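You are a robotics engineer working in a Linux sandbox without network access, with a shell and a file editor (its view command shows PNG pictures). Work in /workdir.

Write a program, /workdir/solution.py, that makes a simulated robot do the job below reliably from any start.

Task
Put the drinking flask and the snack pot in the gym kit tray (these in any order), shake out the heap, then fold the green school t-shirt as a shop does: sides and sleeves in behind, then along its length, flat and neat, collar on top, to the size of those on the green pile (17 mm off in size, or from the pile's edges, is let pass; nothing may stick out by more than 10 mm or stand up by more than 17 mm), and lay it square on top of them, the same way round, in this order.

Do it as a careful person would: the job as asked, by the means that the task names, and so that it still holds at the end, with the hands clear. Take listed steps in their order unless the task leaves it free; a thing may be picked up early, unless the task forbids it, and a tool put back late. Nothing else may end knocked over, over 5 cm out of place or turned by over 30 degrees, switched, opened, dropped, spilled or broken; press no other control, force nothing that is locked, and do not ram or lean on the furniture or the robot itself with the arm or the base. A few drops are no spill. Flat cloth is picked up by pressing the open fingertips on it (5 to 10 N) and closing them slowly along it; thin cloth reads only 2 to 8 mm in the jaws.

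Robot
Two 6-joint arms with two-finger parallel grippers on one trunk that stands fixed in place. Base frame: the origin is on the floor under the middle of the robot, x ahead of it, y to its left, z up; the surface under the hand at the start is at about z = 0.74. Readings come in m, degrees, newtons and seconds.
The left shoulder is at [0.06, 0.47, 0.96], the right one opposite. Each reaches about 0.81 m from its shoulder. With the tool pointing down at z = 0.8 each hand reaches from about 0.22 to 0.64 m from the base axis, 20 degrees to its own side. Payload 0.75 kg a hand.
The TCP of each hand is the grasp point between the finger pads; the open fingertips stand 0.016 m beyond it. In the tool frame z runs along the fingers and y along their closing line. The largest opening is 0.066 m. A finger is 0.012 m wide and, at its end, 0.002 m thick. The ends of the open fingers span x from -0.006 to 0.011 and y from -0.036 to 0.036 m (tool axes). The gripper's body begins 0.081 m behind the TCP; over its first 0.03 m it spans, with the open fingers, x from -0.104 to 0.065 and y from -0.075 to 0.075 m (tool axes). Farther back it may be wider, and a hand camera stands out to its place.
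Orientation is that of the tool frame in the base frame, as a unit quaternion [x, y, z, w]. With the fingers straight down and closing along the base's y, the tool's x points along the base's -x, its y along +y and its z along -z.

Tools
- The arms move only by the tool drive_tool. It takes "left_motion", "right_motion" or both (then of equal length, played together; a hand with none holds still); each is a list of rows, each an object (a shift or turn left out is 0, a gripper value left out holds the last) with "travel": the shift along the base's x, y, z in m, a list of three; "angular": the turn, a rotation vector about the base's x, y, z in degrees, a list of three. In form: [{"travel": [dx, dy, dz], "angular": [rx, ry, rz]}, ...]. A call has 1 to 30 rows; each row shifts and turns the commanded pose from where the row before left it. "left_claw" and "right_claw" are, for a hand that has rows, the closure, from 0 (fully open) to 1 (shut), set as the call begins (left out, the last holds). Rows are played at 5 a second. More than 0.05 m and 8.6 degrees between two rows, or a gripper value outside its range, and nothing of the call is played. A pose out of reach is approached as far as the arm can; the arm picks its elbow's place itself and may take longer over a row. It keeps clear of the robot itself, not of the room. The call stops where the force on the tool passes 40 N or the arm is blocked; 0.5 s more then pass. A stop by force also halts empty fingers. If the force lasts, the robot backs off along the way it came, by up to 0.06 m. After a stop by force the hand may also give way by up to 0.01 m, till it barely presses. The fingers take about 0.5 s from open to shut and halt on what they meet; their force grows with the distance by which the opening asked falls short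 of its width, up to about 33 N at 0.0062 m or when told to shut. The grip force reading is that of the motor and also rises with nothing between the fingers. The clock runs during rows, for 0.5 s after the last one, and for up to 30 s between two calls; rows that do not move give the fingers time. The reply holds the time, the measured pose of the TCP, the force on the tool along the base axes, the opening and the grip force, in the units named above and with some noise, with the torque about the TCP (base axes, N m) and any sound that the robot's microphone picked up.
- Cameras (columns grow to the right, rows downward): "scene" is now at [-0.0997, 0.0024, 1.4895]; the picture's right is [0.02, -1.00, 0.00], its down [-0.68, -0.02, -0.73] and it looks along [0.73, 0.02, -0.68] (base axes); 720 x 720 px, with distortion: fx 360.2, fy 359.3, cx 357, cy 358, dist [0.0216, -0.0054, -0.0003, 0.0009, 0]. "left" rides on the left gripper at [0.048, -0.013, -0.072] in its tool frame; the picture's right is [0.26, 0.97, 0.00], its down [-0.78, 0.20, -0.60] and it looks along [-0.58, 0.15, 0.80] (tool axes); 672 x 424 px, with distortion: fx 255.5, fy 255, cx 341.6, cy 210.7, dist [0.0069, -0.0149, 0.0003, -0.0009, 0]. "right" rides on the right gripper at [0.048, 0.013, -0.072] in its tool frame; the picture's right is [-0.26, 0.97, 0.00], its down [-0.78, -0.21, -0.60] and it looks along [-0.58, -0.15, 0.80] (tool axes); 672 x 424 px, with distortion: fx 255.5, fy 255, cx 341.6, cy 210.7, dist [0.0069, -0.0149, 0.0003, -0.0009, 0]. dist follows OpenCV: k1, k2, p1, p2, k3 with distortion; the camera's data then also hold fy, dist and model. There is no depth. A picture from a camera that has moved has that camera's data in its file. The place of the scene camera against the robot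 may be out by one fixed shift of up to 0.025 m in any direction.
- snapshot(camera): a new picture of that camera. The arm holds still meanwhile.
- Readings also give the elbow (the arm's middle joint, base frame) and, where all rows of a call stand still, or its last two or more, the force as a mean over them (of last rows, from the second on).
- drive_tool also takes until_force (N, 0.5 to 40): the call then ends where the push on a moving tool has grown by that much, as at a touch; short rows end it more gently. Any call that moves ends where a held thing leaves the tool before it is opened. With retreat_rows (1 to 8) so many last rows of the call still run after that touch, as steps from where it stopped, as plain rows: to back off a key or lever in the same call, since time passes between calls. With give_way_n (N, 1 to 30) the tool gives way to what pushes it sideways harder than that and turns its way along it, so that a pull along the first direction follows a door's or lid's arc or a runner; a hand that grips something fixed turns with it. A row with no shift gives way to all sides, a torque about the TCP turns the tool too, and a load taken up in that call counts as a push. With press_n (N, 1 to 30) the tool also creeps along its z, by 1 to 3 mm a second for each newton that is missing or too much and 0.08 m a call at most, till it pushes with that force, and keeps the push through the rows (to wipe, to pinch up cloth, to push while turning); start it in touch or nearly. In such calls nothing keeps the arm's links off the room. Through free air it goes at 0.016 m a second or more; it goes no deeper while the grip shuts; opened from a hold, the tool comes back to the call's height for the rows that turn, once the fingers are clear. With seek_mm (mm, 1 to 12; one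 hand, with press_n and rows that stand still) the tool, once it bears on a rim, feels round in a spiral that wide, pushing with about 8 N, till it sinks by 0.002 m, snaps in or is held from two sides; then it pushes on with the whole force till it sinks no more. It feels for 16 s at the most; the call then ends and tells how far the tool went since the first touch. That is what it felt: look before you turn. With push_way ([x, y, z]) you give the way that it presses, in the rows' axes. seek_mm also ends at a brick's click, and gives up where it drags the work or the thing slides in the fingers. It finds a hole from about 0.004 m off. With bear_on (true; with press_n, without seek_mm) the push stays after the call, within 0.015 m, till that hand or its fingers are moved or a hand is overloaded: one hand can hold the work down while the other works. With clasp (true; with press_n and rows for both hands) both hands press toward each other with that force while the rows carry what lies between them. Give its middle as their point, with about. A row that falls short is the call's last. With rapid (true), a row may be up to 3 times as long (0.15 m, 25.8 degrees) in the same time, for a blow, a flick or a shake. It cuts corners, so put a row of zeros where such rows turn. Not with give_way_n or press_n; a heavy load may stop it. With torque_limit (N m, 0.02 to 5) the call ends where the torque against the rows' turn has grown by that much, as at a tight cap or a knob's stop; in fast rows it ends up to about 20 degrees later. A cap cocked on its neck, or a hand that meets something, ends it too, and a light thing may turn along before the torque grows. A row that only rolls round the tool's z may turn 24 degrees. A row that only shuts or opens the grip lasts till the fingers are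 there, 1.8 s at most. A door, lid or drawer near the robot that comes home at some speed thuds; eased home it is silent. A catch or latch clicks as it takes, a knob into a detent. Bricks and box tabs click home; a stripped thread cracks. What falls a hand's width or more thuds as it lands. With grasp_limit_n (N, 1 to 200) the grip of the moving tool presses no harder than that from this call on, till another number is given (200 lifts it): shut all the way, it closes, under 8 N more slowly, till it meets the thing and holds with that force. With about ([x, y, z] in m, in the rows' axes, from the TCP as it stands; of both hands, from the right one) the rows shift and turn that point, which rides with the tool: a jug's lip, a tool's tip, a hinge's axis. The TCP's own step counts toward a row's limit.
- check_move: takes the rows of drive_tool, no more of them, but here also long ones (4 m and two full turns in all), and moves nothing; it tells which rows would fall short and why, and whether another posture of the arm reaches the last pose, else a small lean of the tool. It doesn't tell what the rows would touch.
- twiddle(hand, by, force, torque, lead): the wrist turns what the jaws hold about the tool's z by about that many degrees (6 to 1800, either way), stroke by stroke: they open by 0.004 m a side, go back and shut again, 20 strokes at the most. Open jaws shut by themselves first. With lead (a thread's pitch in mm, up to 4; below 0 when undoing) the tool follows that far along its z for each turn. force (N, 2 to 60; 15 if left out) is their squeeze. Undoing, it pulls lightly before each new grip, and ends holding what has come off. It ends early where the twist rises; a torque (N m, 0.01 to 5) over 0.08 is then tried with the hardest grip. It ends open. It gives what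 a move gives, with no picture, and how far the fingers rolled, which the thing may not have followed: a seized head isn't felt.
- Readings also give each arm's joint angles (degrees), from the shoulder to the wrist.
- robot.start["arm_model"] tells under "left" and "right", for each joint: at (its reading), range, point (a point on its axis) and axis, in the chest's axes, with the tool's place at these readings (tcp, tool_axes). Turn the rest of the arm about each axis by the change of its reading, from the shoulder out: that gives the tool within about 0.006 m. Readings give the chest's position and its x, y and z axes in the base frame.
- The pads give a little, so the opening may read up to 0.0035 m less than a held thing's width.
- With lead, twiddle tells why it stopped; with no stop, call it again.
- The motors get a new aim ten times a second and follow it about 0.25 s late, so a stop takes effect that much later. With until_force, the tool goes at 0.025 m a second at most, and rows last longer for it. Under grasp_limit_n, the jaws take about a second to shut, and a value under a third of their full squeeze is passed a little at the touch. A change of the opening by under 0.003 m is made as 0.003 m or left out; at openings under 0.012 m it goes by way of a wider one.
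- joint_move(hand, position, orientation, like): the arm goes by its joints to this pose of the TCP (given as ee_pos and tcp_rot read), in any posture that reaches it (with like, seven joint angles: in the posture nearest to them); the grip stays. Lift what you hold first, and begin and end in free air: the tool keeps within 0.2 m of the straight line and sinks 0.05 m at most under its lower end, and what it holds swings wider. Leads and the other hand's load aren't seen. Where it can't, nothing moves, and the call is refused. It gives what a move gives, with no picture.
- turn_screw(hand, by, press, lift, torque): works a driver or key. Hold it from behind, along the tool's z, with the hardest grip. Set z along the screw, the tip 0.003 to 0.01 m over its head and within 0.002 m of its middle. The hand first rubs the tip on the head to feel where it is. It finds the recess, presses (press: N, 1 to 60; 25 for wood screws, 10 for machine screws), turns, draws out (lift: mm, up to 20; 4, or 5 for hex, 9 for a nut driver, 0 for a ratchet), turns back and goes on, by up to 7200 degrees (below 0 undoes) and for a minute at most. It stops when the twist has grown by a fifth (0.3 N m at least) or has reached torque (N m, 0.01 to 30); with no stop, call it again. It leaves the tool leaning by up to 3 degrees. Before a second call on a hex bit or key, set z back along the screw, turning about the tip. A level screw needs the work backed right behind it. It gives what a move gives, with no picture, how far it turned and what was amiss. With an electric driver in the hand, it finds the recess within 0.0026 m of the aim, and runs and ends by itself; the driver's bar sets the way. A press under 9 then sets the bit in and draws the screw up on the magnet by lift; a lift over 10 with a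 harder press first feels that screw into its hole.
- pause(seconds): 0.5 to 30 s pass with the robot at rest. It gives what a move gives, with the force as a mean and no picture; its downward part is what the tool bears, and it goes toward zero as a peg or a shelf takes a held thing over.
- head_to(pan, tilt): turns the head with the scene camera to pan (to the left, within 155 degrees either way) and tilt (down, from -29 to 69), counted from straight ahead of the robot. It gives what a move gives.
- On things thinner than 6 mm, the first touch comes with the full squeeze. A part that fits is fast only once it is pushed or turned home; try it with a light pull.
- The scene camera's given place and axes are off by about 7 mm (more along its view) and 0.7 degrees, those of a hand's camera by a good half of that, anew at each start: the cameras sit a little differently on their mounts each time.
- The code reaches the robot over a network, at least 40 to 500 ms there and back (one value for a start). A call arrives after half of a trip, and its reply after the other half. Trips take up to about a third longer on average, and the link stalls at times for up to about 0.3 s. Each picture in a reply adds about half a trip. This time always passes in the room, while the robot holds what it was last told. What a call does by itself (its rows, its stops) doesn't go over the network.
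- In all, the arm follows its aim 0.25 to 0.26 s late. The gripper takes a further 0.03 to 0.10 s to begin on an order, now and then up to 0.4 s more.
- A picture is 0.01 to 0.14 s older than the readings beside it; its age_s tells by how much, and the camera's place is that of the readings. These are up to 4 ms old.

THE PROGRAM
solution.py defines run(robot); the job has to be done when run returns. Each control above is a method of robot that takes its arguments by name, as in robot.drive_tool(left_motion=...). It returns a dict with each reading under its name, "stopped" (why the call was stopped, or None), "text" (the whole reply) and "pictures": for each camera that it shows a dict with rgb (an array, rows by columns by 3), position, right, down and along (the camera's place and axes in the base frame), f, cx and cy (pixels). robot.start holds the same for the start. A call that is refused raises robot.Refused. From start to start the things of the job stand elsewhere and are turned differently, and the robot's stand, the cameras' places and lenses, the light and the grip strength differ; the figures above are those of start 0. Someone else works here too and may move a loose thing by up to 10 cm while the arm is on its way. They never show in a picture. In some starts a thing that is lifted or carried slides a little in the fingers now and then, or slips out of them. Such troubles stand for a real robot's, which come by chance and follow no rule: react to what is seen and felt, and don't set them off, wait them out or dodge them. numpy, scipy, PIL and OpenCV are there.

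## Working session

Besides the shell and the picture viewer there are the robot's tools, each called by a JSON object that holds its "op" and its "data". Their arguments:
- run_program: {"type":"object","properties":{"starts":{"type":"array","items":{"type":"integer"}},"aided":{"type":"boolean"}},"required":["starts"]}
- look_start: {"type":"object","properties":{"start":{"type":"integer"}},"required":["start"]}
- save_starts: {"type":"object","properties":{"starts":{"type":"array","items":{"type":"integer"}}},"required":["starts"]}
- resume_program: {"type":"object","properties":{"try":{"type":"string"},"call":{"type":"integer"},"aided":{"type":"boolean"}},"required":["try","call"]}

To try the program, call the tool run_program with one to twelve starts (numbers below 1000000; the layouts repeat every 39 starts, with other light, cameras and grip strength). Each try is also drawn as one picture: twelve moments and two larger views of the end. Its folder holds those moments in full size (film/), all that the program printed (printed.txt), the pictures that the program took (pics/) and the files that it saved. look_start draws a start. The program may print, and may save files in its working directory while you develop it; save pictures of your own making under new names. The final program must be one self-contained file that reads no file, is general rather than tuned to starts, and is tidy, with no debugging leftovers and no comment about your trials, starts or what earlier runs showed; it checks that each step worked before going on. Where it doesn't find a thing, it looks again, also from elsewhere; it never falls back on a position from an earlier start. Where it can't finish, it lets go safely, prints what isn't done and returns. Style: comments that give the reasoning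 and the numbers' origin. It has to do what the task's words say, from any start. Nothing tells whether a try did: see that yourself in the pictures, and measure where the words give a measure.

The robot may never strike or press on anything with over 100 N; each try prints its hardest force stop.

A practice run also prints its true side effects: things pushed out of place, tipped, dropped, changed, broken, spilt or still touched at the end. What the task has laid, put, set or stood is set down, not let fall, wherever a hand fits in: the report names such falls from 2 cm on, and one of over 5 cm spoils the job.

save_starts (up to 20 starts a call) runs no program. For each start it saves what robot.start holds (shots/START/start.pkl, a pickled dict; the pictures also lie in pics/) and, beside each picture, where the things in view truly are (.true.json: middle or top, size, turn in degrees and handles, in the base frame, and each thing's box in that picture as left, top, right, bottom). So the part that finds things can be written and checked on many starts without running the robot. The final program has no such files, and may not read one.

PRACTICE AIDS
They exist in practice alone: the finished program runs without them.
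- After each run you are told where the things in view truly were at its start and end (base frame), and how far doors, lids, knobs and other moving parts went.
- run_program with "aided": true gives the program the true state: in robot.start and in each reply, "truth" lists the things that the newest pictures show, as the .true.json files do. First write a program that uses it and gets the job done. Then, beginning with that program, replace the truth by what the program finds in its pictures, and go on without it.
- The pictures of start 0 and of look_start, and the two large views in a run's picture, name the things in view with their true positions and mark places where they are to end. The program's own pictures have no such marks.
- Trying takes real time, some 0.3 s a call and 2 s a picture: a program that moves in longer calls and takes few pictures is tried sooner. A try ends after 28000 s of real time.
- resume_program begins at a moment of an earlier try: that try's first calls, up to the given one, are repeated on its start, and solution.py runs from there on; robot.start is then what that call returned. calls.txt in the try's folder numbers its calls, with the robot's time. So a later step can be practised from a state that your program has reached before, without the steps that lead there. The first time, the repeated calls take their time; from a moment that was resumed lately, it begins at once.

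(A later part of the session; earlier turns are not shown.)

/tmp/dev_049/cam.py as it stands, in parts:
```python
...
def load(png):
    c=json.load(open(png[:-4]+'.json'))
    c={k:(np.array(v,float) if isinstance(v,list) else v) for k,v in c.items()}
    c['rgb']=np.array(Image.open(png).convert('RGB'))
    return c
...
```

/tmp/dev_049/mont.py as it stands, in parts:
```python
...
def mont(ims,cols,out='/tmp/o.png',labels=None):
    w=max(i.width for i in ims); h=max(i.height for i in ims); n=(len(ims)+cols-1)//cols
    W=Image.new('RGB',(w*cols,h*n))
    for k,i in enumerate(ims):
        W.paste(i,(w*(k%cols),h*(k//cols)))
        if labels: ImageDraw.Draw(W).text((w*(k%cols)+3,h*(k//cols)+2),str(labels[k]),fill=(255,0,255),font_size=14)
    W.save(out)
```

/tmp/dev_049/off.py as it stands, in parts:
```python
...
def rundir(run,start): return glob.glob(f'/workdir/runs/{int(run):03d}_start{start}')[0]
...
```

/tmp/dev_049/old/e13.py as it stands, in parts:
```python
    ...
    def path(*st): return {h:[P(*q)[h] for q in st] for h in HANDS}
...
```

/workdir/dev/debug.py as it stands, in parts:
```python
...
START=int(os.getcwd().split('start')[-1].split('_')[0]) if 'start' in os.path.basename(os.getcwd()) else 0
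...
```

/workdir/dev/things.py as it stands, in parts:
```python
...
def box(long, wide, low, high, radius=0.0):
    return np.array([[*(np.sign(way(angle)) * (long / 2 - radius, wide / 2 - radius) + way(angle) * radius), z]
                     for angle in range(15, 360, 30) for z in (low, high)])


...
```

View /tmp/p.png

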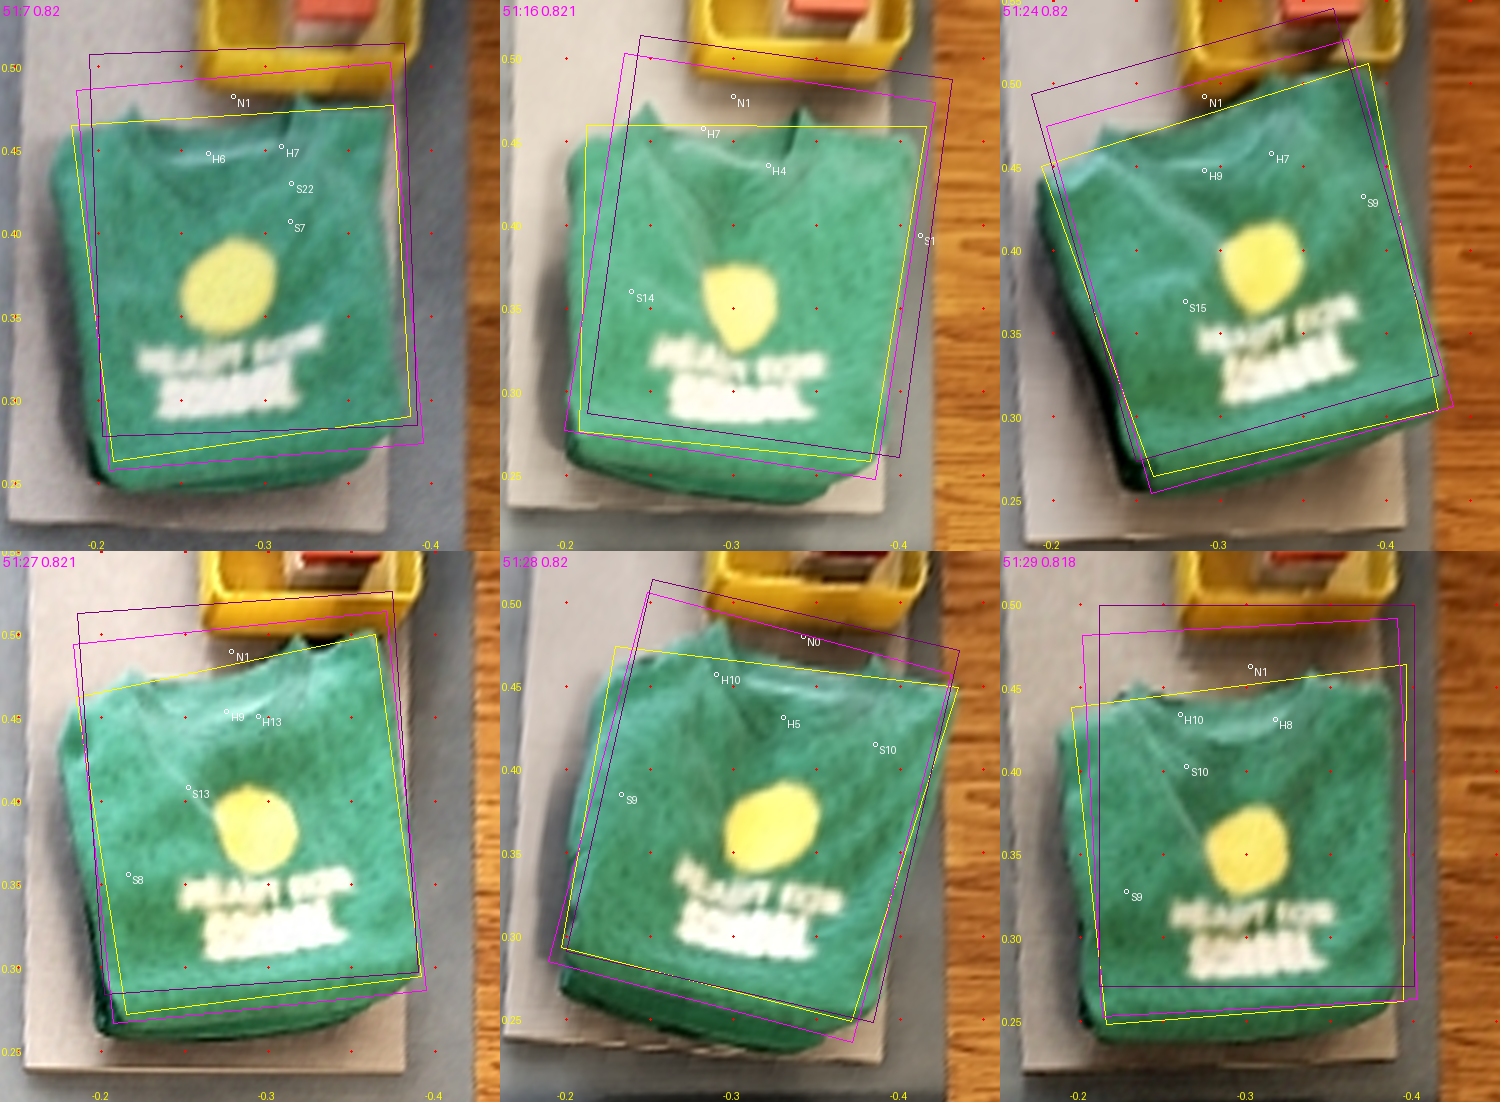

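```bash
cd /workdir; for s in 23 40; do echo "=== $s"; awk '/^PACKET/{f=1} f' runs/051_start$s/log.txt | cut -c1-220; done
```

```text
=== 23
PACKET [ 0.456  0.07  -4.797] 0.232 [0.198 0.2   0.2   0.199 0.197 0.198 0.2  ] sun [-0.105 -0.003] 1155
  pic 147_scene.png [[0.647, 0.074, 0.752], [0.623, 0.032, 0.745], [0.615, 0.086, 0.755], [0.554, 0.091, 0.749]] [0.687, 0.05, 0.742] open 0.31 top 0.775
  locate pile [ 0.383 -0.303 -0.98 ] q=0.60 err [-4.  4.]
[2153|228.1] push_pile    R [ 0.381 -0.429  0.762] e=[ 0 -1  7] l=26 F=[3 0 4] w=65.9
[2158|230.8] press        R [ 0.38  -0.428  0.749] e=[-2 -1 -6] l=26 F=[-1 -1  6] w=65.9
[2172|234.7] push_pile    R [ 0.387 -0.328  0.762] e=[  3 -15   3] l=26 F=[-3 -7  9] w=65.9
[2177|237.8] push_pile    R [ 0.327 -0.519  0.954] e=[-3  1 -6] l=2 F=[ 1  0 -7] w=65.9
  pic 153_scene.png [[0.647, 0.074, 0.752], [0.623, 0.032, 0.745], [0.615, 0.086, 0.755], [0.554, 0.091, 0.749]] [0.687, 0.05, 0.742] open 0.31 top 0.775
  locate pile [ 0.38  -0.226  2.955] q=0.66 err [-2.  1.]
  pic 154_scene.png [[0.647, 0.074, 0.752], [0.623, 0.032, 0.745], [0.615, 0.086, 0.755], [0.554, 0.091, 0.749]] [0.687, 0.05, 0.742] open 0.31 top 0.775
  sun 0.93
PACKET [ 0.456  0.07  -4.77 ] 0.231 [0.198 0.2   0.2   0.199 0.197 0.198 0.2  ] sun [-0.105 -0.003] 1154
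  pic 155_scene.png [[0.647, 0.074, 0.752], [0.623, 0.032, 0.745], [0.615, 0.086, 0.755], [0.554, 0.091, 0.749]] [0.687, 0.05, 0.742] open 0.31 top 0.775
  sun 0.98
[2194|243.3] press_on     L [0.477 0.159 0.773] e=[-4  3  3] l=12 F=[2 0 4] w=54.0 R [ 0.465 -0.021  0.769] e=[-2 -2 -1] l=13 F=[3 3 4] w=54.0
[2209|244.6] press_on     L [0.478 0.158 0.746] e=[-8  6  1] l=12 F=[-8  6  4] w=54.0 R [ 0.465 -0.019  0.748] e=[-4 -4  0] l=13 F=[-11 -12   8] w=54.0
[2243|246.3] press        L [0.48  0.157 0.743] e=[-6  4 -2] l=13 F=[-8  6 12] w=54.3 R [ 0.466 -0.018  0.748] e=[-3 -3 -1] l=13 F=[-8 -7  8] w=54.0
[2281|248.2] grip         L [0.48  0.155 0.74 ] e=[-6  2  2] l=13 F=[-9  5  6] w=0.0 R [ 0.469 -0.015  0.75 ] e=[-1  0  7] l=14 F=[ -9 -10   9] w=3.4
MISSED ['left']
[2297|249.1] take_hold    L [0.472 0.16  0.744] e=[ -8   5 -16] l=12 F=[11 -7 -7] w=0.0
[2318|250.4] grip         L [0.469 0.161 0.744] e=[-11   6 -14] l=12 F=[13 -7 -6] w=30.0
[2348|252.1] press_on     L [0.477 0.155 0.771] e=[-7  2  1] l=13 F=[ 2 -1  4] w=59.1
[2369|253.3] press_on     L [0.48  0.154 0.745] e=[-11   3  -1] l=12 F=[-8  5  5] w=59.1
[2397|255.0] press        L [0.482 0.154 0.743] e=[-9  3 -4] l=13 F=[-12   7  14] w=60.0
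[2425|256.8] grip         L [0.484 0.151 0.741] e=[-7  0  4] l=13 F=[-10   5   7] w=1.3
MISSED ['left']
[2436|257.7] take_hold    L [0.474 0.154 0.748] e=[-10   2 -13] l=12 F=[12 -8 -6] w=1.3
[2450|259.0] grip         L [0.474 0.154 0.748] e=[-11   3 -12] l=12 F=[11 -7 -7] w=30.2
[2468|260.6] press_on     L [0.481 0.152 0.773] e=[-6  1  3] l=12 F=[ 1 -2  4] w=64.2
[2481|261.9] press_on     L [0.482 0.152 0.745] e=[-10   3   0] l=12 F=[-9  6  4] w=64.2
[2500|263.6] press        L [0.484 0.151 0.743] e=[-9  3 -2] l=12 F=[-11   8  14] w=65.4
[2521|265.5] grip         L [0.487 0.148 0.742] e=[-5 -1  6] l=13 F=[ 1 -1  8] w=2.1
END below [ 0.366 -0.222  4.407] goal [ 0.371 -0.225  4.407] end [ 0.293 -0.23   2.692] half 0.086 skew -1.7
[2621|274.3] lay_on_pile  L [ 0.311 -0.146  0.81 ] e=[-3  2 -2] l=23 F=[-6 12  2] w=1.9 R [ 0.32  -0.319  0.814] e=[-2  0  2] l=22 F=[ 9  2 -4] w=3.2
  pic 176_scene.png [[0.488, -0.215, 0.804], [0.47, -0.277, 0.795], [0.469, -0.22, 0.801], [0.409, -0.206, 0.801]] [0.509, -0.213, 0.797] open 0.31 top 0.823
  sun 0.54
TROUBLE the print on the chest does not show
[2663|277.2] lay_aside    L [0.303 0.095 0.797] e=[-8  2  2] l=5 F=[-5  5  1] w=1.9 R [ 0.314 -0.083  0.795] e=[-6 -3  0] l=6 F=[-6 -5  1] w=3.2
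[2679|278.5] grip         L [0.304 0.097 0.796] e=[-7  4  2] l=5 F=[-4  5  2] w=29.8 R [ 0.317 -0.086  0.794] e=[-4 -6  0] l=5 F=[-6 -8  2] w=30.2
[2686|283.0] park         L [0.326 0.399 0.96 ] e=[-4 -1  0] l=1 F=[ 4 -1 -3] w=65.9 R [ 0.328 -0.419  0.958] e=[-2  1 -2] l=0 F=[ 3  1 -5] w=65.9
=== 40
PACKET [ 0.47   0.044 -4.404] 0.225 [0.188 0.189 0.191 0.192 0.193 0.191 0.194] sun [-0.095  0.   ] 1411
  pic 135_scene.png [[0.651, 0.025, 0.755], [0.644, 0.004, 0.749], [0.606, -0.033, 0.749], [0.58, 0.077, 0.749]] [0.7, 0.026, 0.742] open 0.29 top 0.78
  locate pile [ 0.381 -0.295 -0.677] q=0.64 err [-8. 10.]
[1945|237.6] push_pile    R [ 0.381 -0.419  0.764] e=[2 0 9] l=25 F=[2 0 4] w=65.8
[1949|240.5] press        R [ 0.38  -0.418  0.751] e=[ 0  1 -4] l=25 F=[1 0 4] w=65.8
[1958|244.3] push_pile    R [ 0.385 -0.325  0.764] e=[  4 -11   3] l=25 F=[-4 -7 10] w=65.5
[1962|247.6] push_pile    R [ 0.329 -0.517  0.955] e=[-1  3 -5] l=1 F=[ 2  0 -6] w=65.8
  pic 141_scene.png [[0.651, 0.025, 0.755], [0.644, 0.004, 0.749], [0.606, -0.033, 0.749], [0.58, 0.077, 0.749]] [0.7, 0.026, 0.742] open 0.29 top 0.78
  locate pile [ 0.38  -0.219  3.474] q=0.56 err [-4.  6.]
  pic 142_scene.png [[0.651, 0.025, 0.755], [0.644, 0.004, 0.749], [0.606, -0.033, 0.749], [0.58, 0.077, 0.749]] [0.7, 0.026, 0.742] open 0.29 top 0.78
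  sun 0.88
PACKET [ 0.47   0.044 -4.354] 0.225 [0.188 0.189 0.191 0.192 0.192 0.191 0.194] sun [-0.095  0.   ] 1410
  pic 143_scene.png [[0.651, 0.025, 0.755], [0.644, 0.004, 0.749], [0.606, -0.033, 0.749], [0.58, 0.077, 0.749]] [0.7, 0.026, 0.742] open 0.29 top 0.78
  sun 0.98
[1979|254.3] press_on     L [0.494 0.126 0.772] e=[0 1 2] l=13 F=[2 0 4] w=53.6 R [ 0.481 -0.039  0.767] e=[-1  1 -3] l=13 F=[1 1 3] w=53.6
[1992|255.6] press_on     L [0.494 0.127 0.746] e=[-1  2 -1] l=13 F=[-4  3  3] w=53.6 R [ 0.481 -0.039  0.749] e=[-3  1 -2] l=13 F=[-5 -4  5] w=53.6
[2019|257.4] press        L [0.494 0.126 0.743] e=[-1  2 -3] l=13 F=[-2  3 11] w=54.6 R [ 0.482 -0.038  0.748] e=[-2  2 -3] l=13 F=[-6 -5 10] w=53.9
[2046|259.5] grip         L [0.493 0.12  0.742] e=[-2 -5  4] l=14 F=[ 2 -2  7] w=3.8 R [ 0.484 -0.034  0.75 ] e=[0 7 7] l=14 F=[10 10  8] w=7.3
END below [ 0.365 -0.215  3.508] goal [ 0.366 -0.215  3.508] end [ 0.294 -0.219  4.405] half 0.081 skew 0.9
[2154|268.1] lay_on_pile  L [ 0.316 -0.138  0.794] e=[  3   4 -18] l=21 F=[ 10 -20  -2] w=3.2 R [ 0.323 -0.3    0.811] e=[-3  3 -1] l=22 F=[ 8  3 -4] w=6.6
  pic 151_scene.png [[0.473, -0.218, 0.801], [0.47, -0.245, 0.797], [0.436, -0.285, 0.797], [0.399, -0.175, 0.797]] [0.503, -0.207, 0.775] open 0.28 top 0.825
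  sun 0.77
STEER -0.0409 0.0019 2.1
[2184|270.5] lay_on_pile  L [ 0.27  -0.142  0.801] e=[  0   4 -23] l=20 F=[  8 -22  -4] w=3.2 R [ 0.287 -0.304  0.807] e=[-1  2  1] l=22 F=[ 6  3 -3] w=6.6
  pic 153_scene.png [[0.43, -0.21, 0.801], [0.43, -0.237, 0.797], [0.399, -0.281, 0.796], [0.353, -0.173, 0.797]] [0.469, -0.196, 0.789] open 0.29 top 0.821
  sun 0.79
STEER 0.0028 -0.0038 -1.7
[2209|272.1] lay_on_pile  L [ 0.271 -0.143  0.805] e=[ -4   5 -22] l=20 F=[ 0  0 -5] w=3.2 R [ 0.288 -0.304  0.807] e=[0 3 2] l=23 F=[ 6  1 -1] w=6.6
  pic 155_scene.png [[0.43, -0.21, 0.801], [0.43, -0.237, 0.797], [0.399, -0.281, 0.796], [0.353, -0.173, 0.797]] [0.469, -0.196, 0.789] open 0.29 top 0.825
  sun 0.72
STEER 0.0018 -0.0037 -1.8
[2247|273.9] lay_on_pile  L [ 0.275 -0.146  0.814] e=[ -3   3 -13] l=21 F=[-4 10 -1] w=2.8 R [ 0.287 -0.304  0.806] e=[0 3 3] l=23 F=[4 2 1] w=6.6
  pic 157_scene.png [[0.43, -0.21, 0.801], [0.43, -0.238, 0.797], [0.399, -0.281, 0.796], [0.353, -0.174, 0.797]] [0.468, -0.196, 0.789] open 0.29 top 0.835
  sun 0.47
TROUBLE the print on the chest does not show
[2311|277.2] lay_aside    L [0.278 0.078 0.796] e=[-2  0  1] l=7 F=[-3  5  1] w=2.8 R [ 0.283 -0.08   0.799] e=[-3  0  4] l=7 F=[-4 -5  1] w=6.6
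[2332|278.7] grip         L [0.278 0.079 0.794] e=[-2  1  0] l=6 F=[-1  1  3] w=29.7 R [ 0.285 -0.082  0.794] e=[-2 -2  0] l=6 F=[-4 -8  1] w=29.4
[2359|283.5] park         L [0.327 0.4   0.958] e=[-3  0 -2] l=2 F=[ 2 -1 -5] w=65.8 R [ 0.329 -0.417  0.959] e=[-1  3 -1] l=2 F=[ 3  1 -3] w=65.5
```

```bash
cd /workdir; for s in 25 26; do echo "=== $s"; awk '/^PACKET/{f=1} f' runs/051_start$s/log.txt | cut -c1-220; done; cat /tmp/t/seq.py /tmp/t/tv.py
```

```text
=== 25
PACKET [ 0.46   0.052 -7.517] 0.228 [0.191 0.191 0.196 0.199 0.199 0.2   0.206] sun [-0.105 -0.017] 1370
  pic 155_scene.png [[0.636, 0.059, 0.749], [0.628, 0.033, 0.753], [0.606, -0.026, 0.75], [0.626, 0.092, 0.754]] [0.689, 0.024, 0.742] open 0.31 top 0.773
  locate pile [ 0.374 -0.308  1.62 ] q=0.60 err [-7.  7.]
[1979|243.1] push_pile    R [ 0.376 -0.428  0.759] e=[-1  5  4] l=26 F=[2 0 4] w=65.9
[1984|245.8] press        R [ 0.375 -0.427  0.748] e=[-2  5 -7] l=26 F=[-1 -1  7] w=65.7
[1990|248.8] push_pile    R [ 0.378 -0.386  0.759] e=[0 0 0] l=26 F=[1 0 0] w=65.9 stopped in row 12 (right hand): the force on the tool passed its limit at 40 N (the readings are from after the stop); the commanded pose
TROUBLE a move was stopped: stopped in row 12 (right hand): the force on the tool passed its limit at 40 N (the readings are from after the stop); the commanded pose is now the measured one
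[1995|252.5] park         R [ 0.329 -0.421  0.955] e=[-1 -1 -5] l=2 F=[ 0  0 -6] w=65.9
[1998|254.4] lay_aside    L [0.327 0.4   0.806] e=[-1  0 11] l=6 F=[2 0 2] w=16.1
[2000|255.8] grip         L [0.327 0.4   0.803] e=[-1  0  9] l=7 F=[2 0 5] w=30.1
[2003|257.6] park         L [0.327 0.401 0.962] e=[-3  1  2] l=1 F=[-3  0 -4] w=65.9 R [ 0.33  -0.421  0.956] e=[ 0 -1 -4] l=2 F=[-1  0 -5] w=65.9
=== 26
PACKET [0.467 0.034 0.088] 0.225 [0.188 0.188 0.19  0.194 0.194 0.198 0.198] sun [-0.112  0.007] 1005
  pic 248_scene.png [[0.641, 0.035, 0.746], [0.651, 0.008, 0.751], [0.589, -0.042, 0.747], [0.575, 0.119, 0.745]] [0.693, 0.028, 0.742] open 0.3 top 0.775
  locate pile [ 0.381 -0.306  2.611] q=0.59 err [-1. -1.]
[3462|449.9] push_pile    R [ 0.387 -0.431  0.759] e=[ 0 -1  4] l=26 F=[ 3 -1  3] w=66.0
[3466|452.7] press        R [ 0.387 -0.43   0.748] e=[ 0  0 -7] l=26 F=[-1 -2  9] w=65.6
[3471|456.7] push_pile    R [ 0.376 -0.316  0.756] e=[-5 -3 -2] l=26 F=[-6 -3  3] w=66.0
[3475|460.0] push_pile    R [ 0.328 -0.518  0.952] e=[-2  2 -8] l=2 F=[ 0  0 -6] w=66.0
  pic 253_scene.png [[0.641, 0.035, 0.746], [0.651, 0.008, 0.751], [0.589, -0.042, 0.747], [0.575, 0.119, 0.745]] [0.693, 0.028, 0.742] open 0.3 top 0.775
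  locate pile [ 0.384 -0.234  1.369] q=0.71 err [-2. -3.]
[3480|463.8] push_pile    R [ 0.385 -0.359  0.755] e=[-2  0  0] l=26 F=[2 0 4] w=66.0
[3484|466.6] press        R [ 0.386 -0.359  0.753] e=[ 0 -1 -2] l=26 F=[ 2 -1 11] w=65.6
[3488|469.4] push_pile    R [ 0.377 -0.317  0.762] e=[-9 -3 -1] l=26 F=[-6 -2  5] w=66.0
[3491|472.7] push_pile    R [ 0.326 -0.516  0.953] e=[-4  4 -7] l=2 F=[-1  0 -6] w=66.0
  pic 258_scene.png [[0.641, 0.035, 0.746], [0.651, 0.008, 0.751], [0.589, -0.042, 0.747], [0.575, 0.119, 0.745]] [0.693, 0.028, 0.742] open 0.3 top 0.775
  locate pile [ 0.384 -0.234  1.509] q=0.72 err [-2. -4.]
[3497|476.4] push_pile    R [ 0.384 -0.358  0.755] e=[-3  0  0] l=26 F=[2 1 3] w=66.0
[3502|479.3] press        R [ 0.384 -0.357  0.753] e=[-3  1 -2] l=26 F=[-1 -2  9] w=65.8
[3506|482.1] push_pile    R [ 0.376 -0.316  0.762] e=[-10  -2  -1] l=26 F=[-7 -3  4] w=66.0
[3510|485.4] push_pile    R [ 0.324 -0.517  0.953] e=[-6  3 -7] l=2 F=[ 1  0 -7] w=66.0
  pic 263_scene.png [[0.641, 0.035, 0.746], [0.651, 0.008, 0.751], [0.589, -0.042, 0.747], [0.575, 0.119, 0.745]] [0.693, 0.028, 0.742] open 0.3 top 0.775
  locate pile [ 0.385 -0.233  1.185] q=0.72 err [-2. -4.]
[3516|489.2] push_pile    R [ 0.386 -0.356  0.76 ] e=[-2  1  5] l=26 F=[2 0 3] w=66.0
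[3520|492.0] press        R [ 0.386 -0.356  0.753] e=[-1  2 -2] l=26 F=[ 0 -1  6] w=65.3
[3523|494.8] push_pile    R [ 0.378 -0.315  0.763] e=[-9 -2  0] l=26 F=[-7 -3  5] w=66.0
[3527|498.1] push_pile    R [ 0.323 -0.514  0.954] e=[-7  6 -6] l=2 F=[ 1  0 -5] w=66.0
  pic 268_scene.png [[0.641, 0.035, 0.746], [0.651, 0.008, 0.751], [0.589, -0.042, 0.747], [0.575, 0.119, 0.745]] [0.693, 0.028, 0.742] open 0.3 top 0.775
  locate pile [ 0.385 -0.232  1.336] q=0.73 err [-2. -4.]
TROUBLE the pile does not slide
[3533|500.9] park         R [ 0.325 -0.416  0.958] e=[-5  4 -2] l=1 F=[-6 -1  0] w=66.0
[3535|502.9] lay_aside    L [0.329 0.402 0.803] e=[1 1 8] l=6 F=[1 0 3] w=15.8
[3537|504.3] grip         L [0.329 0.402 0.801] e=[1 1 7] l=7 F=[2 0 4] w=29.9
[3540|506.1] park         L [0.33  0.403 0.958] e=[ 0  3 -2] l=1 F=[-2  0 -6] w=66.0 R [ 0.326 -0.417  0.958] e=[-4  3 -2] l=1 F=[ 0 -1 -1] w=66.0
"""seq.py RUN START [from to cols px]: top views of all scene pictures from the first heap picture on"""
import sys,re; sys.path.insert(0,'/workdir/dev')
from off import *
ns=load('motion','camera')
d=rundir(sys.argv[1],sys.argv[2]); fix=cal(d)[0]; P=pickle.load(open(d+'/pics.pkl','rb'))
L=open(d+'/log.txt').read(); first=int(re.findall(r'pic (\d+)_scene',L.split('\nONE')[0])[-1]) if '\nONE' in L else 0
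a=[float(x) for x in sys.argv[3:]]+[0,999,5,0.0022][len(sys.argv)-3:]
ims=[];T=[]
for p in P:
    n=int(p['file'][:3])
    if 'scene' not in p['file'] or n<max(first,a[0]) or n>a[1]: continue
    v=ns['View'](picture(f"{d}/pics/{p['file']}"),fix)
    im,dr,to=plan(ns,v,x=(0.19,0.78),y=(-0.2,0.5),px=a[3],h=0.005,grid=0)
    for t in p['truth'] or []:
        if t['name']=='green school t-shirt':
            for k,c in enumerate(t['own_corners']+[t['neck']]):
                u,w=to(c); dr.ellipse((u-2,w-2,u+2,w+2),outline=(255,255,255)); dr.text((u+4,w),['H1','H2','S2','S1','N'][k],fill=(255,255,255))
    T.append(p['file'][:3]); ims.append(im)
mont(ims,int(a[2]),'/tmp/p.png',T)
"""tv.py RUN START n1,n2,.. [cols] [x0 x1 y0 y1 px h] : top views with truth marks"""
import sys; sys.path.insert(0,'/workdir/dev')
from off import *
ns=load('motion','camera')
d=rundir(sys.argv[1],sys.argv[2]); fix=cal(d)[0]; P=pickle.load(open(d+'/pics.pkl','rb'))
S=[p for p in P if 'scene' in p['file']]
a=[float(x) for x in sys.argv[5:]] or [.19,.72,-.3,.34,.0012,.005]
ims=[];L=[]
for n in sys.argv[3].split(','):
    p=S[int(n)] if n[0]=='-' else [p for p in S if int(p['file'][:3])==int(n)][0]
    v=ns['View'](picture(f"{d}/pics/{p['file']}"),fix)
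    im,dr,to=plan(ns,v,x=a[:2],y=a[2:4],px=a[4],h=a[5])
    for t in p['truth'] or []:
        if t['name']=='green school t-shirt':
            for k,c in enumerate(t['own_corners']+[t['neck']]):
                u,w=to(c); dr.ellipse((u-2,w-2,u+2,w+2),outline=(255,255,255)); dr.text((u+4,w),'HHSSN'[k]+'%d'%round((c[2]-.74)*1000),fill=(255,255,255))
            L.append('%s top %.3f open %.2f'%(p['file'][:3],t['top_z'],t['lies_open'])); break
    else: L.append(p['file'][:3])
    ims.append(im)
mont(ims,int(sys.argv[4]) if len(sys.argv)>4 else 2,'/tmp/p.png',L)
```

```bash
cd /tmp/t; cat > crop.py <<'E'
"""crop.py cols scale x0,y0,x1,y1 RUN:START:PIC,... : raw crops"""
import sys,glob; sys.path.insert(0,'/workdir/dev')
from off import *
cols,sc=int(sys.argv[1]),float(sys.argv[2]); box=tuple(map(int,sys.argv[3].split(','))); ims=[];L=[]
for it in sys.argv[4].split(','):
    r,s,n=it.split(':'); f=glob.glob(rundir(r,s)+'/pics/%03d_*.png'%int(n))[0]
    im=Image.open(f).convert('RGB'); im=im.crop(box) if 'scene' in f else im
    w=int((box[2]-box[0])*sc); ims.append(im.resize((w,int(im.height*w/im.width)),Image.BICUBIC)); L.append(it)
mont(ims,cols,'/tmp/p.png',L)
E
python3 crop.py 3 2 280,200,530,430 51:23:146,51:23:155,51:23:176,51:40:143,51:40:153,51:40:157,51:26:248,51:26:268,51:25:155
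```

```text
(no output)
```

View /tmp/p.png

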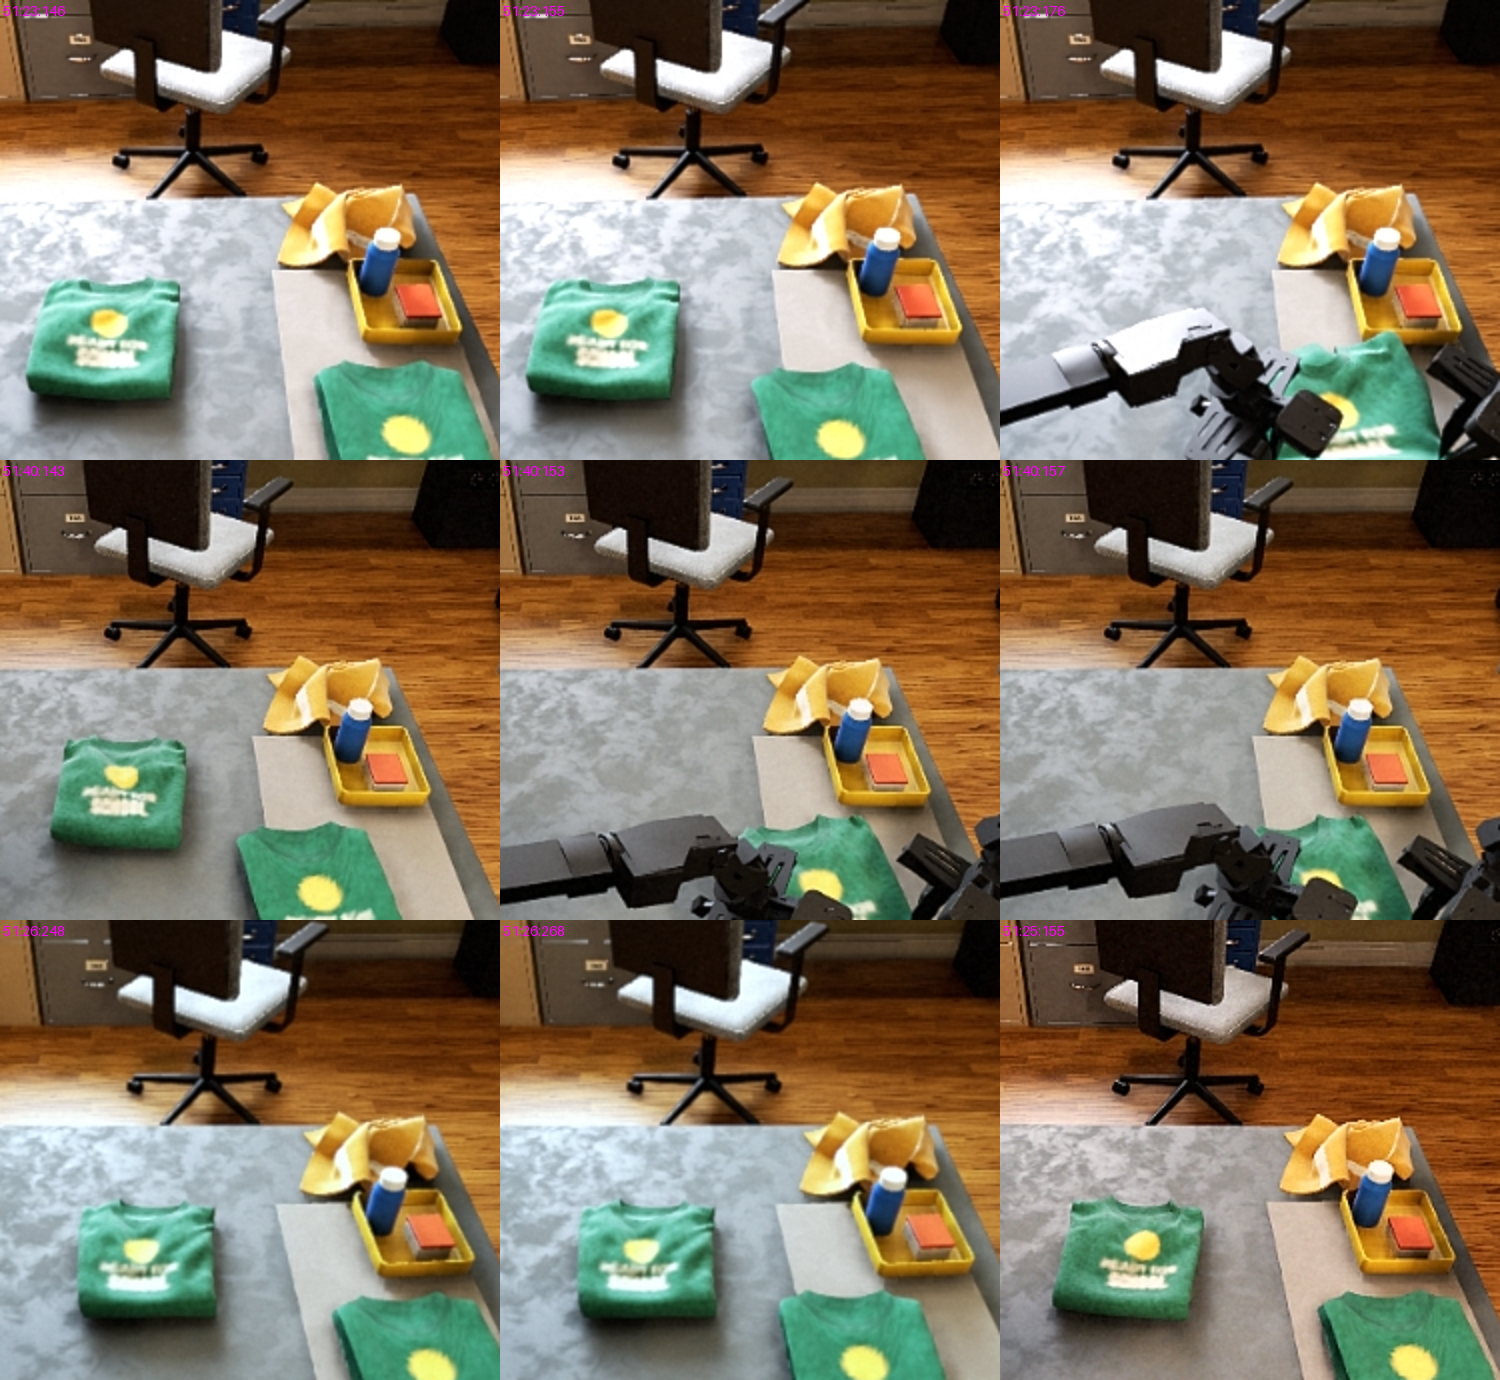

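```bash
cd /workdir; python3 - <<'E'
import pickle
P=pickle.load(open('runs/051_start7/pics.pkl','rb'))
for t in P[-1]['truth']:
    if 'shirt' in t['name']: print(t)
E
for s in 7 9 16 24 26 27 28 29 40; do echo "=== $s"; grep -B5 -A4 '^HEM' runs/051_start$s/log.txt | grep 'fold_len\|HEM\|grip \|pic ' | cut -c1-200; done
```

```text
{'name': 'green school t-shirt', 'centre': [0.37, -0.289, 0.799], 'corners': [[0.263, -0.209, 0.803], [0.29, -0.387, 0.801], [0.477, -0.377, 0.803], [0.465, -0.184, 0.804]], 'top_z': 0.82, 'own_corners': [[0.448, -0.266, 0.794], [0.452, -0.31, 0.795], [0.407, -0.315, 0.795], [0.43, -0.316, 0.81]], 'lies_open': 0.29, 'neck': [0.482, -0.281, 0.789]}
{'name': 'folded green t-shirt', 'centre': [0.38, -0.291, 0.777], 'size': [0.189, 0.229, 0.021], 'yaw': -85.0, 'tilt': 0, 'foot_top_z': [0.767, 0.788]}
{'name': 'folded green t-shirt', 'centre': [0.396, -0.293, 0.756], 'size': [0.189, 0.229, 0.021], 'yaw': -88.0, 'tilt': 0, 'foot_top_z': [0.744, 0.768]}
=== 7
[1949|216.0] grip         L [0.263 0.086 0.743] e=[ 2 -7  3] l=13 F=[ 1 -2  6] w=4.3 R [ 0.272 -0.067  0.744] e=[3 0 4] l=13 F=[-4 -6  9] w=3.3
[1969|217.8] fold_length  L [0.255 0.084 0.792] e=[-1 -4 -8] l=23 F=[ 4 -9 -6] w=4.3 R [ 0.262 -0.071  0.791] e=[-3 -2 -9] l=24 F=[ 6  9 -5] w=3.3
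  pic 153_scene.png [[0.63, 0.032, 0.757], [0.642, -0.007, 0.759], [0.319, 0.033, 0.776], [0.285, -0.045, 0.771]] [0.232, 0.002, 0.789] open 0.49 top 0.804
HEM [0.647 0.03  3.326] half 0.078
[2010|220.8] grip         L [0.286 0.091 0.792] e=[ 6  7 -2] l=4 F=[-6 17  2] w=30.4 R [ 0.289 -0.084  0.792] e=[  9 -12  -2] l=5 F=[  0 -14   2] w=30.4
[3515|409.0] grip         L [0.265 0.086 0.744] e=[-1 -4  4] l=13 F=[0 0 6] w=3.0 R [ 0.278 -0.079  0.745] e=[-2 -6  5] l=13 F=[-5 -7  4] w=3.3
[3526|410.6] fold_length  L [0.253 0.084 0.793] e=[-1 -1 -7] l=23 F=[ 7 -9 -4] w=3.0 R [ 0.262 -0.084  0.796] e=[-4 -5 -4] l=24 F=[ 5  9 -5] w=3.3
  pic 263_scene.png [[0.63, 0.029, 0.748], [0.638, -0.014, 0.75], [0.312, 0.03, 0.775], [0.286, -0.044, 0.775]] [0.23, -0.011, 0.79] open 0.49 top 0.805
HEM [0.638 0.028 4.319] half 0.082
[3565|414.6] fold_length  L [0.655 0.108 0.759] e=[-7 -4 -6] l=44 F=[-12   6   6] w=3.0 R [ 0.668 -0.053  0.761] e=[-7 -1 -4] l=48 F=[-14  -8   6] w=3.0
[3575|415.8] grip         L [0.657 0.108 0.758] e=[-5 -4 -6] l=45 F=[-10   5   4] w=15.8 R [ 0.669 -0.054  0.759] e=[-5 -3 -5] l=49 F=[8 6 0] w=15.8
  pic 267_scene.png [[0.649, 0.035, 0.747], [0.658, -0.01, 0.75], [0.604, -0.008, 0.754], [0.634, -0.012, 0.763]] [0.689, 0.023, 0.742] open 0.29 top 0.773
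=== 9
[1902|232.2] grip         L [0.259 0.089 0.749] e=[-3  3  4] l=13 F=[0 0 4] w=3.5 R [ 0.272 -0.068  0.746] e=[-2 -2  6] l=13 F=[-2 -3  5] w=3.5
[1923|233.9] fold_length  L [0.248 0.094 0.795] e=[-6  5 -5] l=24 F=[ 5 -8 -5] w=3.5 R [ 0.261 -0.071  0.795] e=[-6 -3 -5] l=24 F=[ 5  9 -5] w=3.5
  pic 142_scene.png [[0.626, 0.065, 0.749], [0.623, 0.012, 0.761], [0.301, 0.05, 0.78], [0.292, -0.032, 0.772]] [0.228, 0.011, 0.795] open 0.49 top 0.808
HEM [0.631 0.048 4.631] half 0.079
[1969|238.0] grip         L [0.275 0.101 0.795] e=[-5  7  1] l=5 F=[-4  9  1] w=29.4 R [ 0.28  -0.078  0.798] e=[ 0 -7  4] l=6 F=[-2 -7  3] w=29.6
=== 16
[1492|189.8] grip         L [0.27  0.123 0.743] e=[3 0 3] l=13 F=[ 0 -1  6] w=7.3 R [ 0.256 -0.034  0.744] e=[-4 -8  5] l=13 F=[-3 -5  6] w=3.4
[1515|191.4] fold_length  L [0.266 0.125 0.794] e=[ 0  1 -6] l=24 F=[ 6 -8 -4] w=4.1 R [ 0.246 -0.043  0.794] e=[-7 -9 -6] l=24 F=[ 4 11 -5] w=3.2
  pic 135_scene.png [[0.643, 0.053, 0.768], [0.626, 0.011, 0.746], [0.284, 0.086, 0.782], [0.323, 0.02, 0.782]] [0.239, 0.054, 0.797] open 0.49 top 0.812
HEM [ 0.63   0.013 -4.773] half 0.079
[1581|195.5] fold_length  L [0.662 0.086 0.758] e=[-5 -3 -7] l=46 F=[-15   5   6] w=3.7 R [ 0.643 -0.071  0.762] e=[-11  -3  -3] l=46 F=[-14  -8   5] w=3.2
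[1598|196.7] grip         L [0.665 0.091 0.755] e=[-2  1 -9] l=45 F=[-15   7   5] w=15.8 R [ 0.647 -0.076  0.761] e=[-7 -7 -3] l=45 F=[-5 -3  3] w=16.3
  pic 139_scene.png [[0.666, 0.047, 0.756], [0.644, 0.01, 0.746], [0.602, -0.077, 0.741], [0.572, 0.091, 0.755]] [0.693, 0.018, 0.742] open 0.29 top 0.777
=== 24
[1872|195.8] grip         L [0.271 0.128 0.744] e=[-3  4  5] l=12 F=[-1  2  2] w=2.9 R [ 0.265 -0.043  0.746] e=[ 1 -5  4] l=13 F=[-2 -3  4] w=2.9
[1905|197.4] fold_length  L [0.258 0.129 0.8  ] e=[-6  2  0] l=24 F=[ 6 -7 -5] w=2.9 R [ 0.255 -0.047  0.793] e=[-2 -5 -7] l=23 F=[ 6 10 -6] w=2.9
  pic 134_scene.png [[0.63, 0.044, 0.754], [0.627, 0.012, 0.756], [0.29, 0.096, 0.778], [0.304, 0.032, 0.775]] [0.229, 0.045, 0.788] open 0.5 top 0.809
HEM [ 0.638  0.026 -2.358] half 0.085
[1980|201.6] fold_length  L [0.664 0.11  0.763] e=[-7  0 -2] l=45 F=[-13   6   4] w=2.9 R [ 0.658 -0.062  0.762] e=[-6 -3 -3] l=45 F=[-16 -10   5] w=2.6
[1995|202.8] grip         L [0.665 0.111 0.762] e=[-6  1 -2] l=45 F=[-7  3  4] w=15.9 R [ 0.659 -0.063  0.761] e=[-5 -4 -3] l=46 F=[-15 -10   5] w=15.6
  pic 138_scene.png [[0.645, 0.042, 0.753], [0.642, 0.011, 0.748], [0.601, -0.035, 0.749], [0.576, 0.075, 0.757]] [0.693, 0.029, 0.742] open 0.29 top 0.781
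=== 26
[1646|221.5] grip         L [0.263 0.119 0.743] e=[-3  0  3] l=12 F=[-3  2  3] w=3.3 R [ 0.259 -0.036  0.745] e=[ 1 -4  3] l=13 F=[-1 -1  4] w=3.3
[1673|223.3] fold_length  L [0.259 0.12  0.797] e=[-4  1 -3] l=23 F=[ 5 -7 -6] w=3.1 R [ 0.255 -0.041  0.792] e=[-3 -5 -8] l=24 F=[ 5 10 -4] w=3.3
  pic 141_scene.png [[0.636, 0.051, 0.757], [0.646, -0.004, 0.755], [0.322, 0.084, 0.758], [0.312, 0.001, 0.776]] [0.238, 0.038, 0.795] open 0.5 top 0.809
HEM [ 0.649  0.027 -1.675] half 0.077
[1747|227.8] fold_length  L [0.672 0.101 0.758] e=[-9 -3 -7] l=45 F=[-15   7   6] w=2.9 R [ 0.669 -0.053  0.758] e=[-7 -2 -7] l=48 F=[-16  -9   5] w=3.3
[1765|229.2] grip         L [0.674 0.102 0.758] e=[-7 -1 -6] l=45 F=[-5  2  5] w=15.8 R [ 0.674 -0.055  0.757] e=[-3 -4 -7] l=49 F=[-12  -6   5] w=16.3
[3351|433.5] grip         L [0.252 0.102 0.744] e=[0 3 5] l=12 F=[0 1 4] w=3.3 R [ 0.258 -0.063  0.745] e=[-2  0  3] l=13 F=[-2 -4  5] w=3.1
[3369|435.1] fold_length  L [0.249 0.103 0.799] e=[-3  2 -1] l=23 F=[ 5 -8 -4] w=3.1 R [ 0.254 -0.066  0.794] e=[-4 -3 -6] l=24 F=[ 4 10 -4] w=3.1
  pic 243_scene.png [[0.627, 0.034, 0.747], [0.637, 0.0, 0.762], [0.32, 0.047, 0.777], [0.281, -0.026, 0.778]] [0.231, 0.012, 0.796] open 0.5 top 0.811
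HEM [0.64  0.032 2.272] half 0.082
[3428|439.7] fold_length  L [0.66  0.115 0.761] e=[-7  0 -4] l=45 F=[-13   5   5] w=2.9 R [ 0.664 -0.044  0.757] e=[-9  5 -8] l=48 F=[-16  -8   6] w=2.9
[3442|441.1] grip         L [0.661 0.117 0.759] e=[-6  2 -5] l=45 F=[-12   5   5] w=15.8 R [ 0.669 -0.049  0.758] e=[-5  0 -6] l=48 F=[-5 -2  4] w=15.8
  pic 247_scene.png [[0.641, 0.035, 0.746], [0.651, 0.008, 0.751], [0.589, -0.042, 0.747], [0.575, 0.119, 0.745]] [0.693, 0.028, 0.742] open 0.3 top 0.775
=== 27
[1452|182.4] grip         L [0.271 0.123 0.743] e=[0 0 0] l=12 F=[0 0 1] w=3.0 R [ 0.264 -0.038  0.747] e=[0 0 0] l=13 F=[2 2 3] w=3.5 stopped in row 2 (left hand): the force on the tool passed its li
[1475|183.9] fold_length  L [0.262 0.124 0.794] e=[-3  1 -6] l=25 F=[ 5 -9 -5] w=3.0 R [ 0.255 -0.038  0.794] e=[ 0 -1 -6] l=24 F=[ 6  9 -5] w=3.5
  pic 119_scene.png [[0.631, 0.029, 0.753], [0.624, 0.014, 0.756], [0.307, 0.092, 0.769], [0.303, 0.011, 0.78]] [0.232, 0.04, 0.791] open 0.49 top 0.809
HEM [ 0.639  0.019 -3.606] half 0.08
[1572|188.3] fold_length  L [0.67  0.098 0.76 ] e=[-4  0 -5] l=45 F=[-14   7   6] w=3.0 R [ 0.66  -0.062  0.762] e=[-3  1 -3] l=45 F=[-17 -11   5] w=3.2
[1596|189.6] grip         L [0.671 0.099 0.758] e=[-3  1 -6] l=45 F=[-9  4  5] w=16.0 R [ 0.661 -0.062  0.759] e=[-2  1 -4] l=45 F=[-12  -9   4] w=16.3
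  pic 123_scene.png [[0.646, 0.026, 0.752], [0.642, 0.013, 0.754], [0.61, 0.058, 0.759], [0.566, 0.102, 0.752]] [0.695, 0.014, 0.742] open 0.29 top 0.779
=== 28
[1474|186.0] grip         L [0.259 0.133 0.745] e=[-6  4  5] l=12 F=[-3  4  4] w=2.9 R [ 0.256 -0.044  0.742] e=[-3 -6  5] l=13 F=[-2 -4  4] w=3.2
[1496|187.4] fold_length  L [0.254 0.132 0.799] e=[-5  2 -1] l=23 F=[ 5 -7 -4] w=2.9 R [ 0.25  -0.046  0.795] e=[-5 -5 -5] l=24 F=[ 4  9 -5] w=3.2
  pic 134_scene.png [[0.637, 0.075, 0.762], [0.621, 0.035, 0.748], [0.284, 0.094, 0.785], [0.3, 0.028, 0.78]] [0.228, 0.046, 0.806] open 0.51 top 0.818
HEM [ 0.635  0.03  -1.472] half 0.086
[1570|191.4] fold_length  L [0.657 0.115 0.763] e=[-10  -1  -2] l=46 F=[-13   5   5] w=2.5 R [ 0.654 -0.058  0.761] e=[-9 -1 -4] l=46 F=[-15 -10   5] w=3.2
[1584|192.5] grip         L [0.658 0.116 0.762] e=[-9  0 -1] l=46 F=[-8  3  6] w=15.5 R [ 0.656 -0.06   0.761] e=[-7 -3 -3] l=45 F=[-13  -9   5] w=16.2
  pic 138_scene.png [[0.648, 0.076, 0.756], [0.633, 0.035, 0.747], [0.637, -0.025, 0.749], [0.567, 0.11, 0.75]] [0.689, 0.029, 0.742] open 0.31 top 0.781
=== 29
[1507|174.2] grip         L [0.261 0.103 0.746] e=[-1  2  4] l=13 F=[-3  5  6] w=2.5 R [ 0.268 -0.057  0.745] e=[0 2 5] l=14 F=[0 0 6] w=3.5
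[1534|175.9] fold_length  L [0.252 0.108 0.795] e=[-5  3 -5] l=23 F=[ 5 -8 -5] w=2.5 R [ 0.259 -0.062  0.791] e=[-4 -2 -9] l=24 F=[ 5 10 -6] w=3.2
  pic 122_scene.png [[0.631, 0.049, 0.759], [0.628, 0.014, 0.756], [0.301, 0.067, 0.771], [0.302, -0.009, 0.778]] [0.229, 0.009, 0.789] open 0.5 top 0.81
HEM [0.635 0.03  2.158] half 0.082
[1614|180.4] fold_length  L [0.654 0.113 0.759] e=[-8  0 -6] l=45 F=[-14   5   5] w=2.2 R [ 0.662 -0.05   0.76 ] e=[-6  2 -5] l=46 F=[-17 -10   7] w=3.2
[1635|181.6] grip         L [0.655 0.115 0.759] e=[-7  2 -5] l=45 F=[-9  4  6] w=16.3 R [ 0.663 -0.052  0.758] e=[-4 -1 -5] l=46 F=[-9 -5  4] w=16.3
  pic 126_scene.png [[0.65, 0.06, 0.751], [0.647, 0.02, 0.754], [0.615, 0.064, 0.755], [0.548, 0.098, 0.75]] [0.686, 0.021, 0.742] open 0.28 top 0.781
=== 40
[1807|220.3] grip         L [0.269 0.123 0.741] e=[0 0 0] l=12 F=[ 1 -1  2] w=4.2 R [ 0.262 -0.042  0.747] e=[0 0 0] l=13 F=[0 1 0] w=4.2 stopped in row 2 (left hand): the force on the tool passed its
[1829|221.9] fold_length  L [0.261 0.122 0.795] e=[-3 -1 -5] l=24 F=[ 5 -7 -6] w=3.8 R [ 0.253 -0.041  0.794] e=[-3  0 -6] l=24 F=[ 4  9 -5] w=4.2
  pic 130_scene.png [[0.637, 0.027, 0.755], [0.63, 0.005, 0.755], [0.29, 0.082, 0.774], [0.303, -0.002, 0.777]] [0.233, 0.04, 0.79] open 0.5 top 0.808
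HEM [ 0.64   0.024 -2.311] half 0.082
[1897|226.8] fold_length  L [0.669 0.105 0.758] e=[-4  1 -7] l=45 F=[-14   6   5] w=3.8 R [ 0.663 -0.055  0.763] e=[-3  4 -2] l=45 F=[-18 -10   5] w=3.8
[1916|228.2] grip         L [0.671 0.107 0.757] e=[-2  2 -7] l=45 F=[-8  3  3] w=15.7 R [ 0.664 -0.056  0.762] e=[-2  4 -2] l=45 F=[-3 -3  5] w=15.7
  pic 134_scene.png [[0.651, 0.025, 0.755], [0.644, 0.004, 0.749], [0.606, -0.033, 0.749], [0.58, 0.077, 0.749]] [0.7, 0.026, 0.742] open 0.29 top 0.78
```

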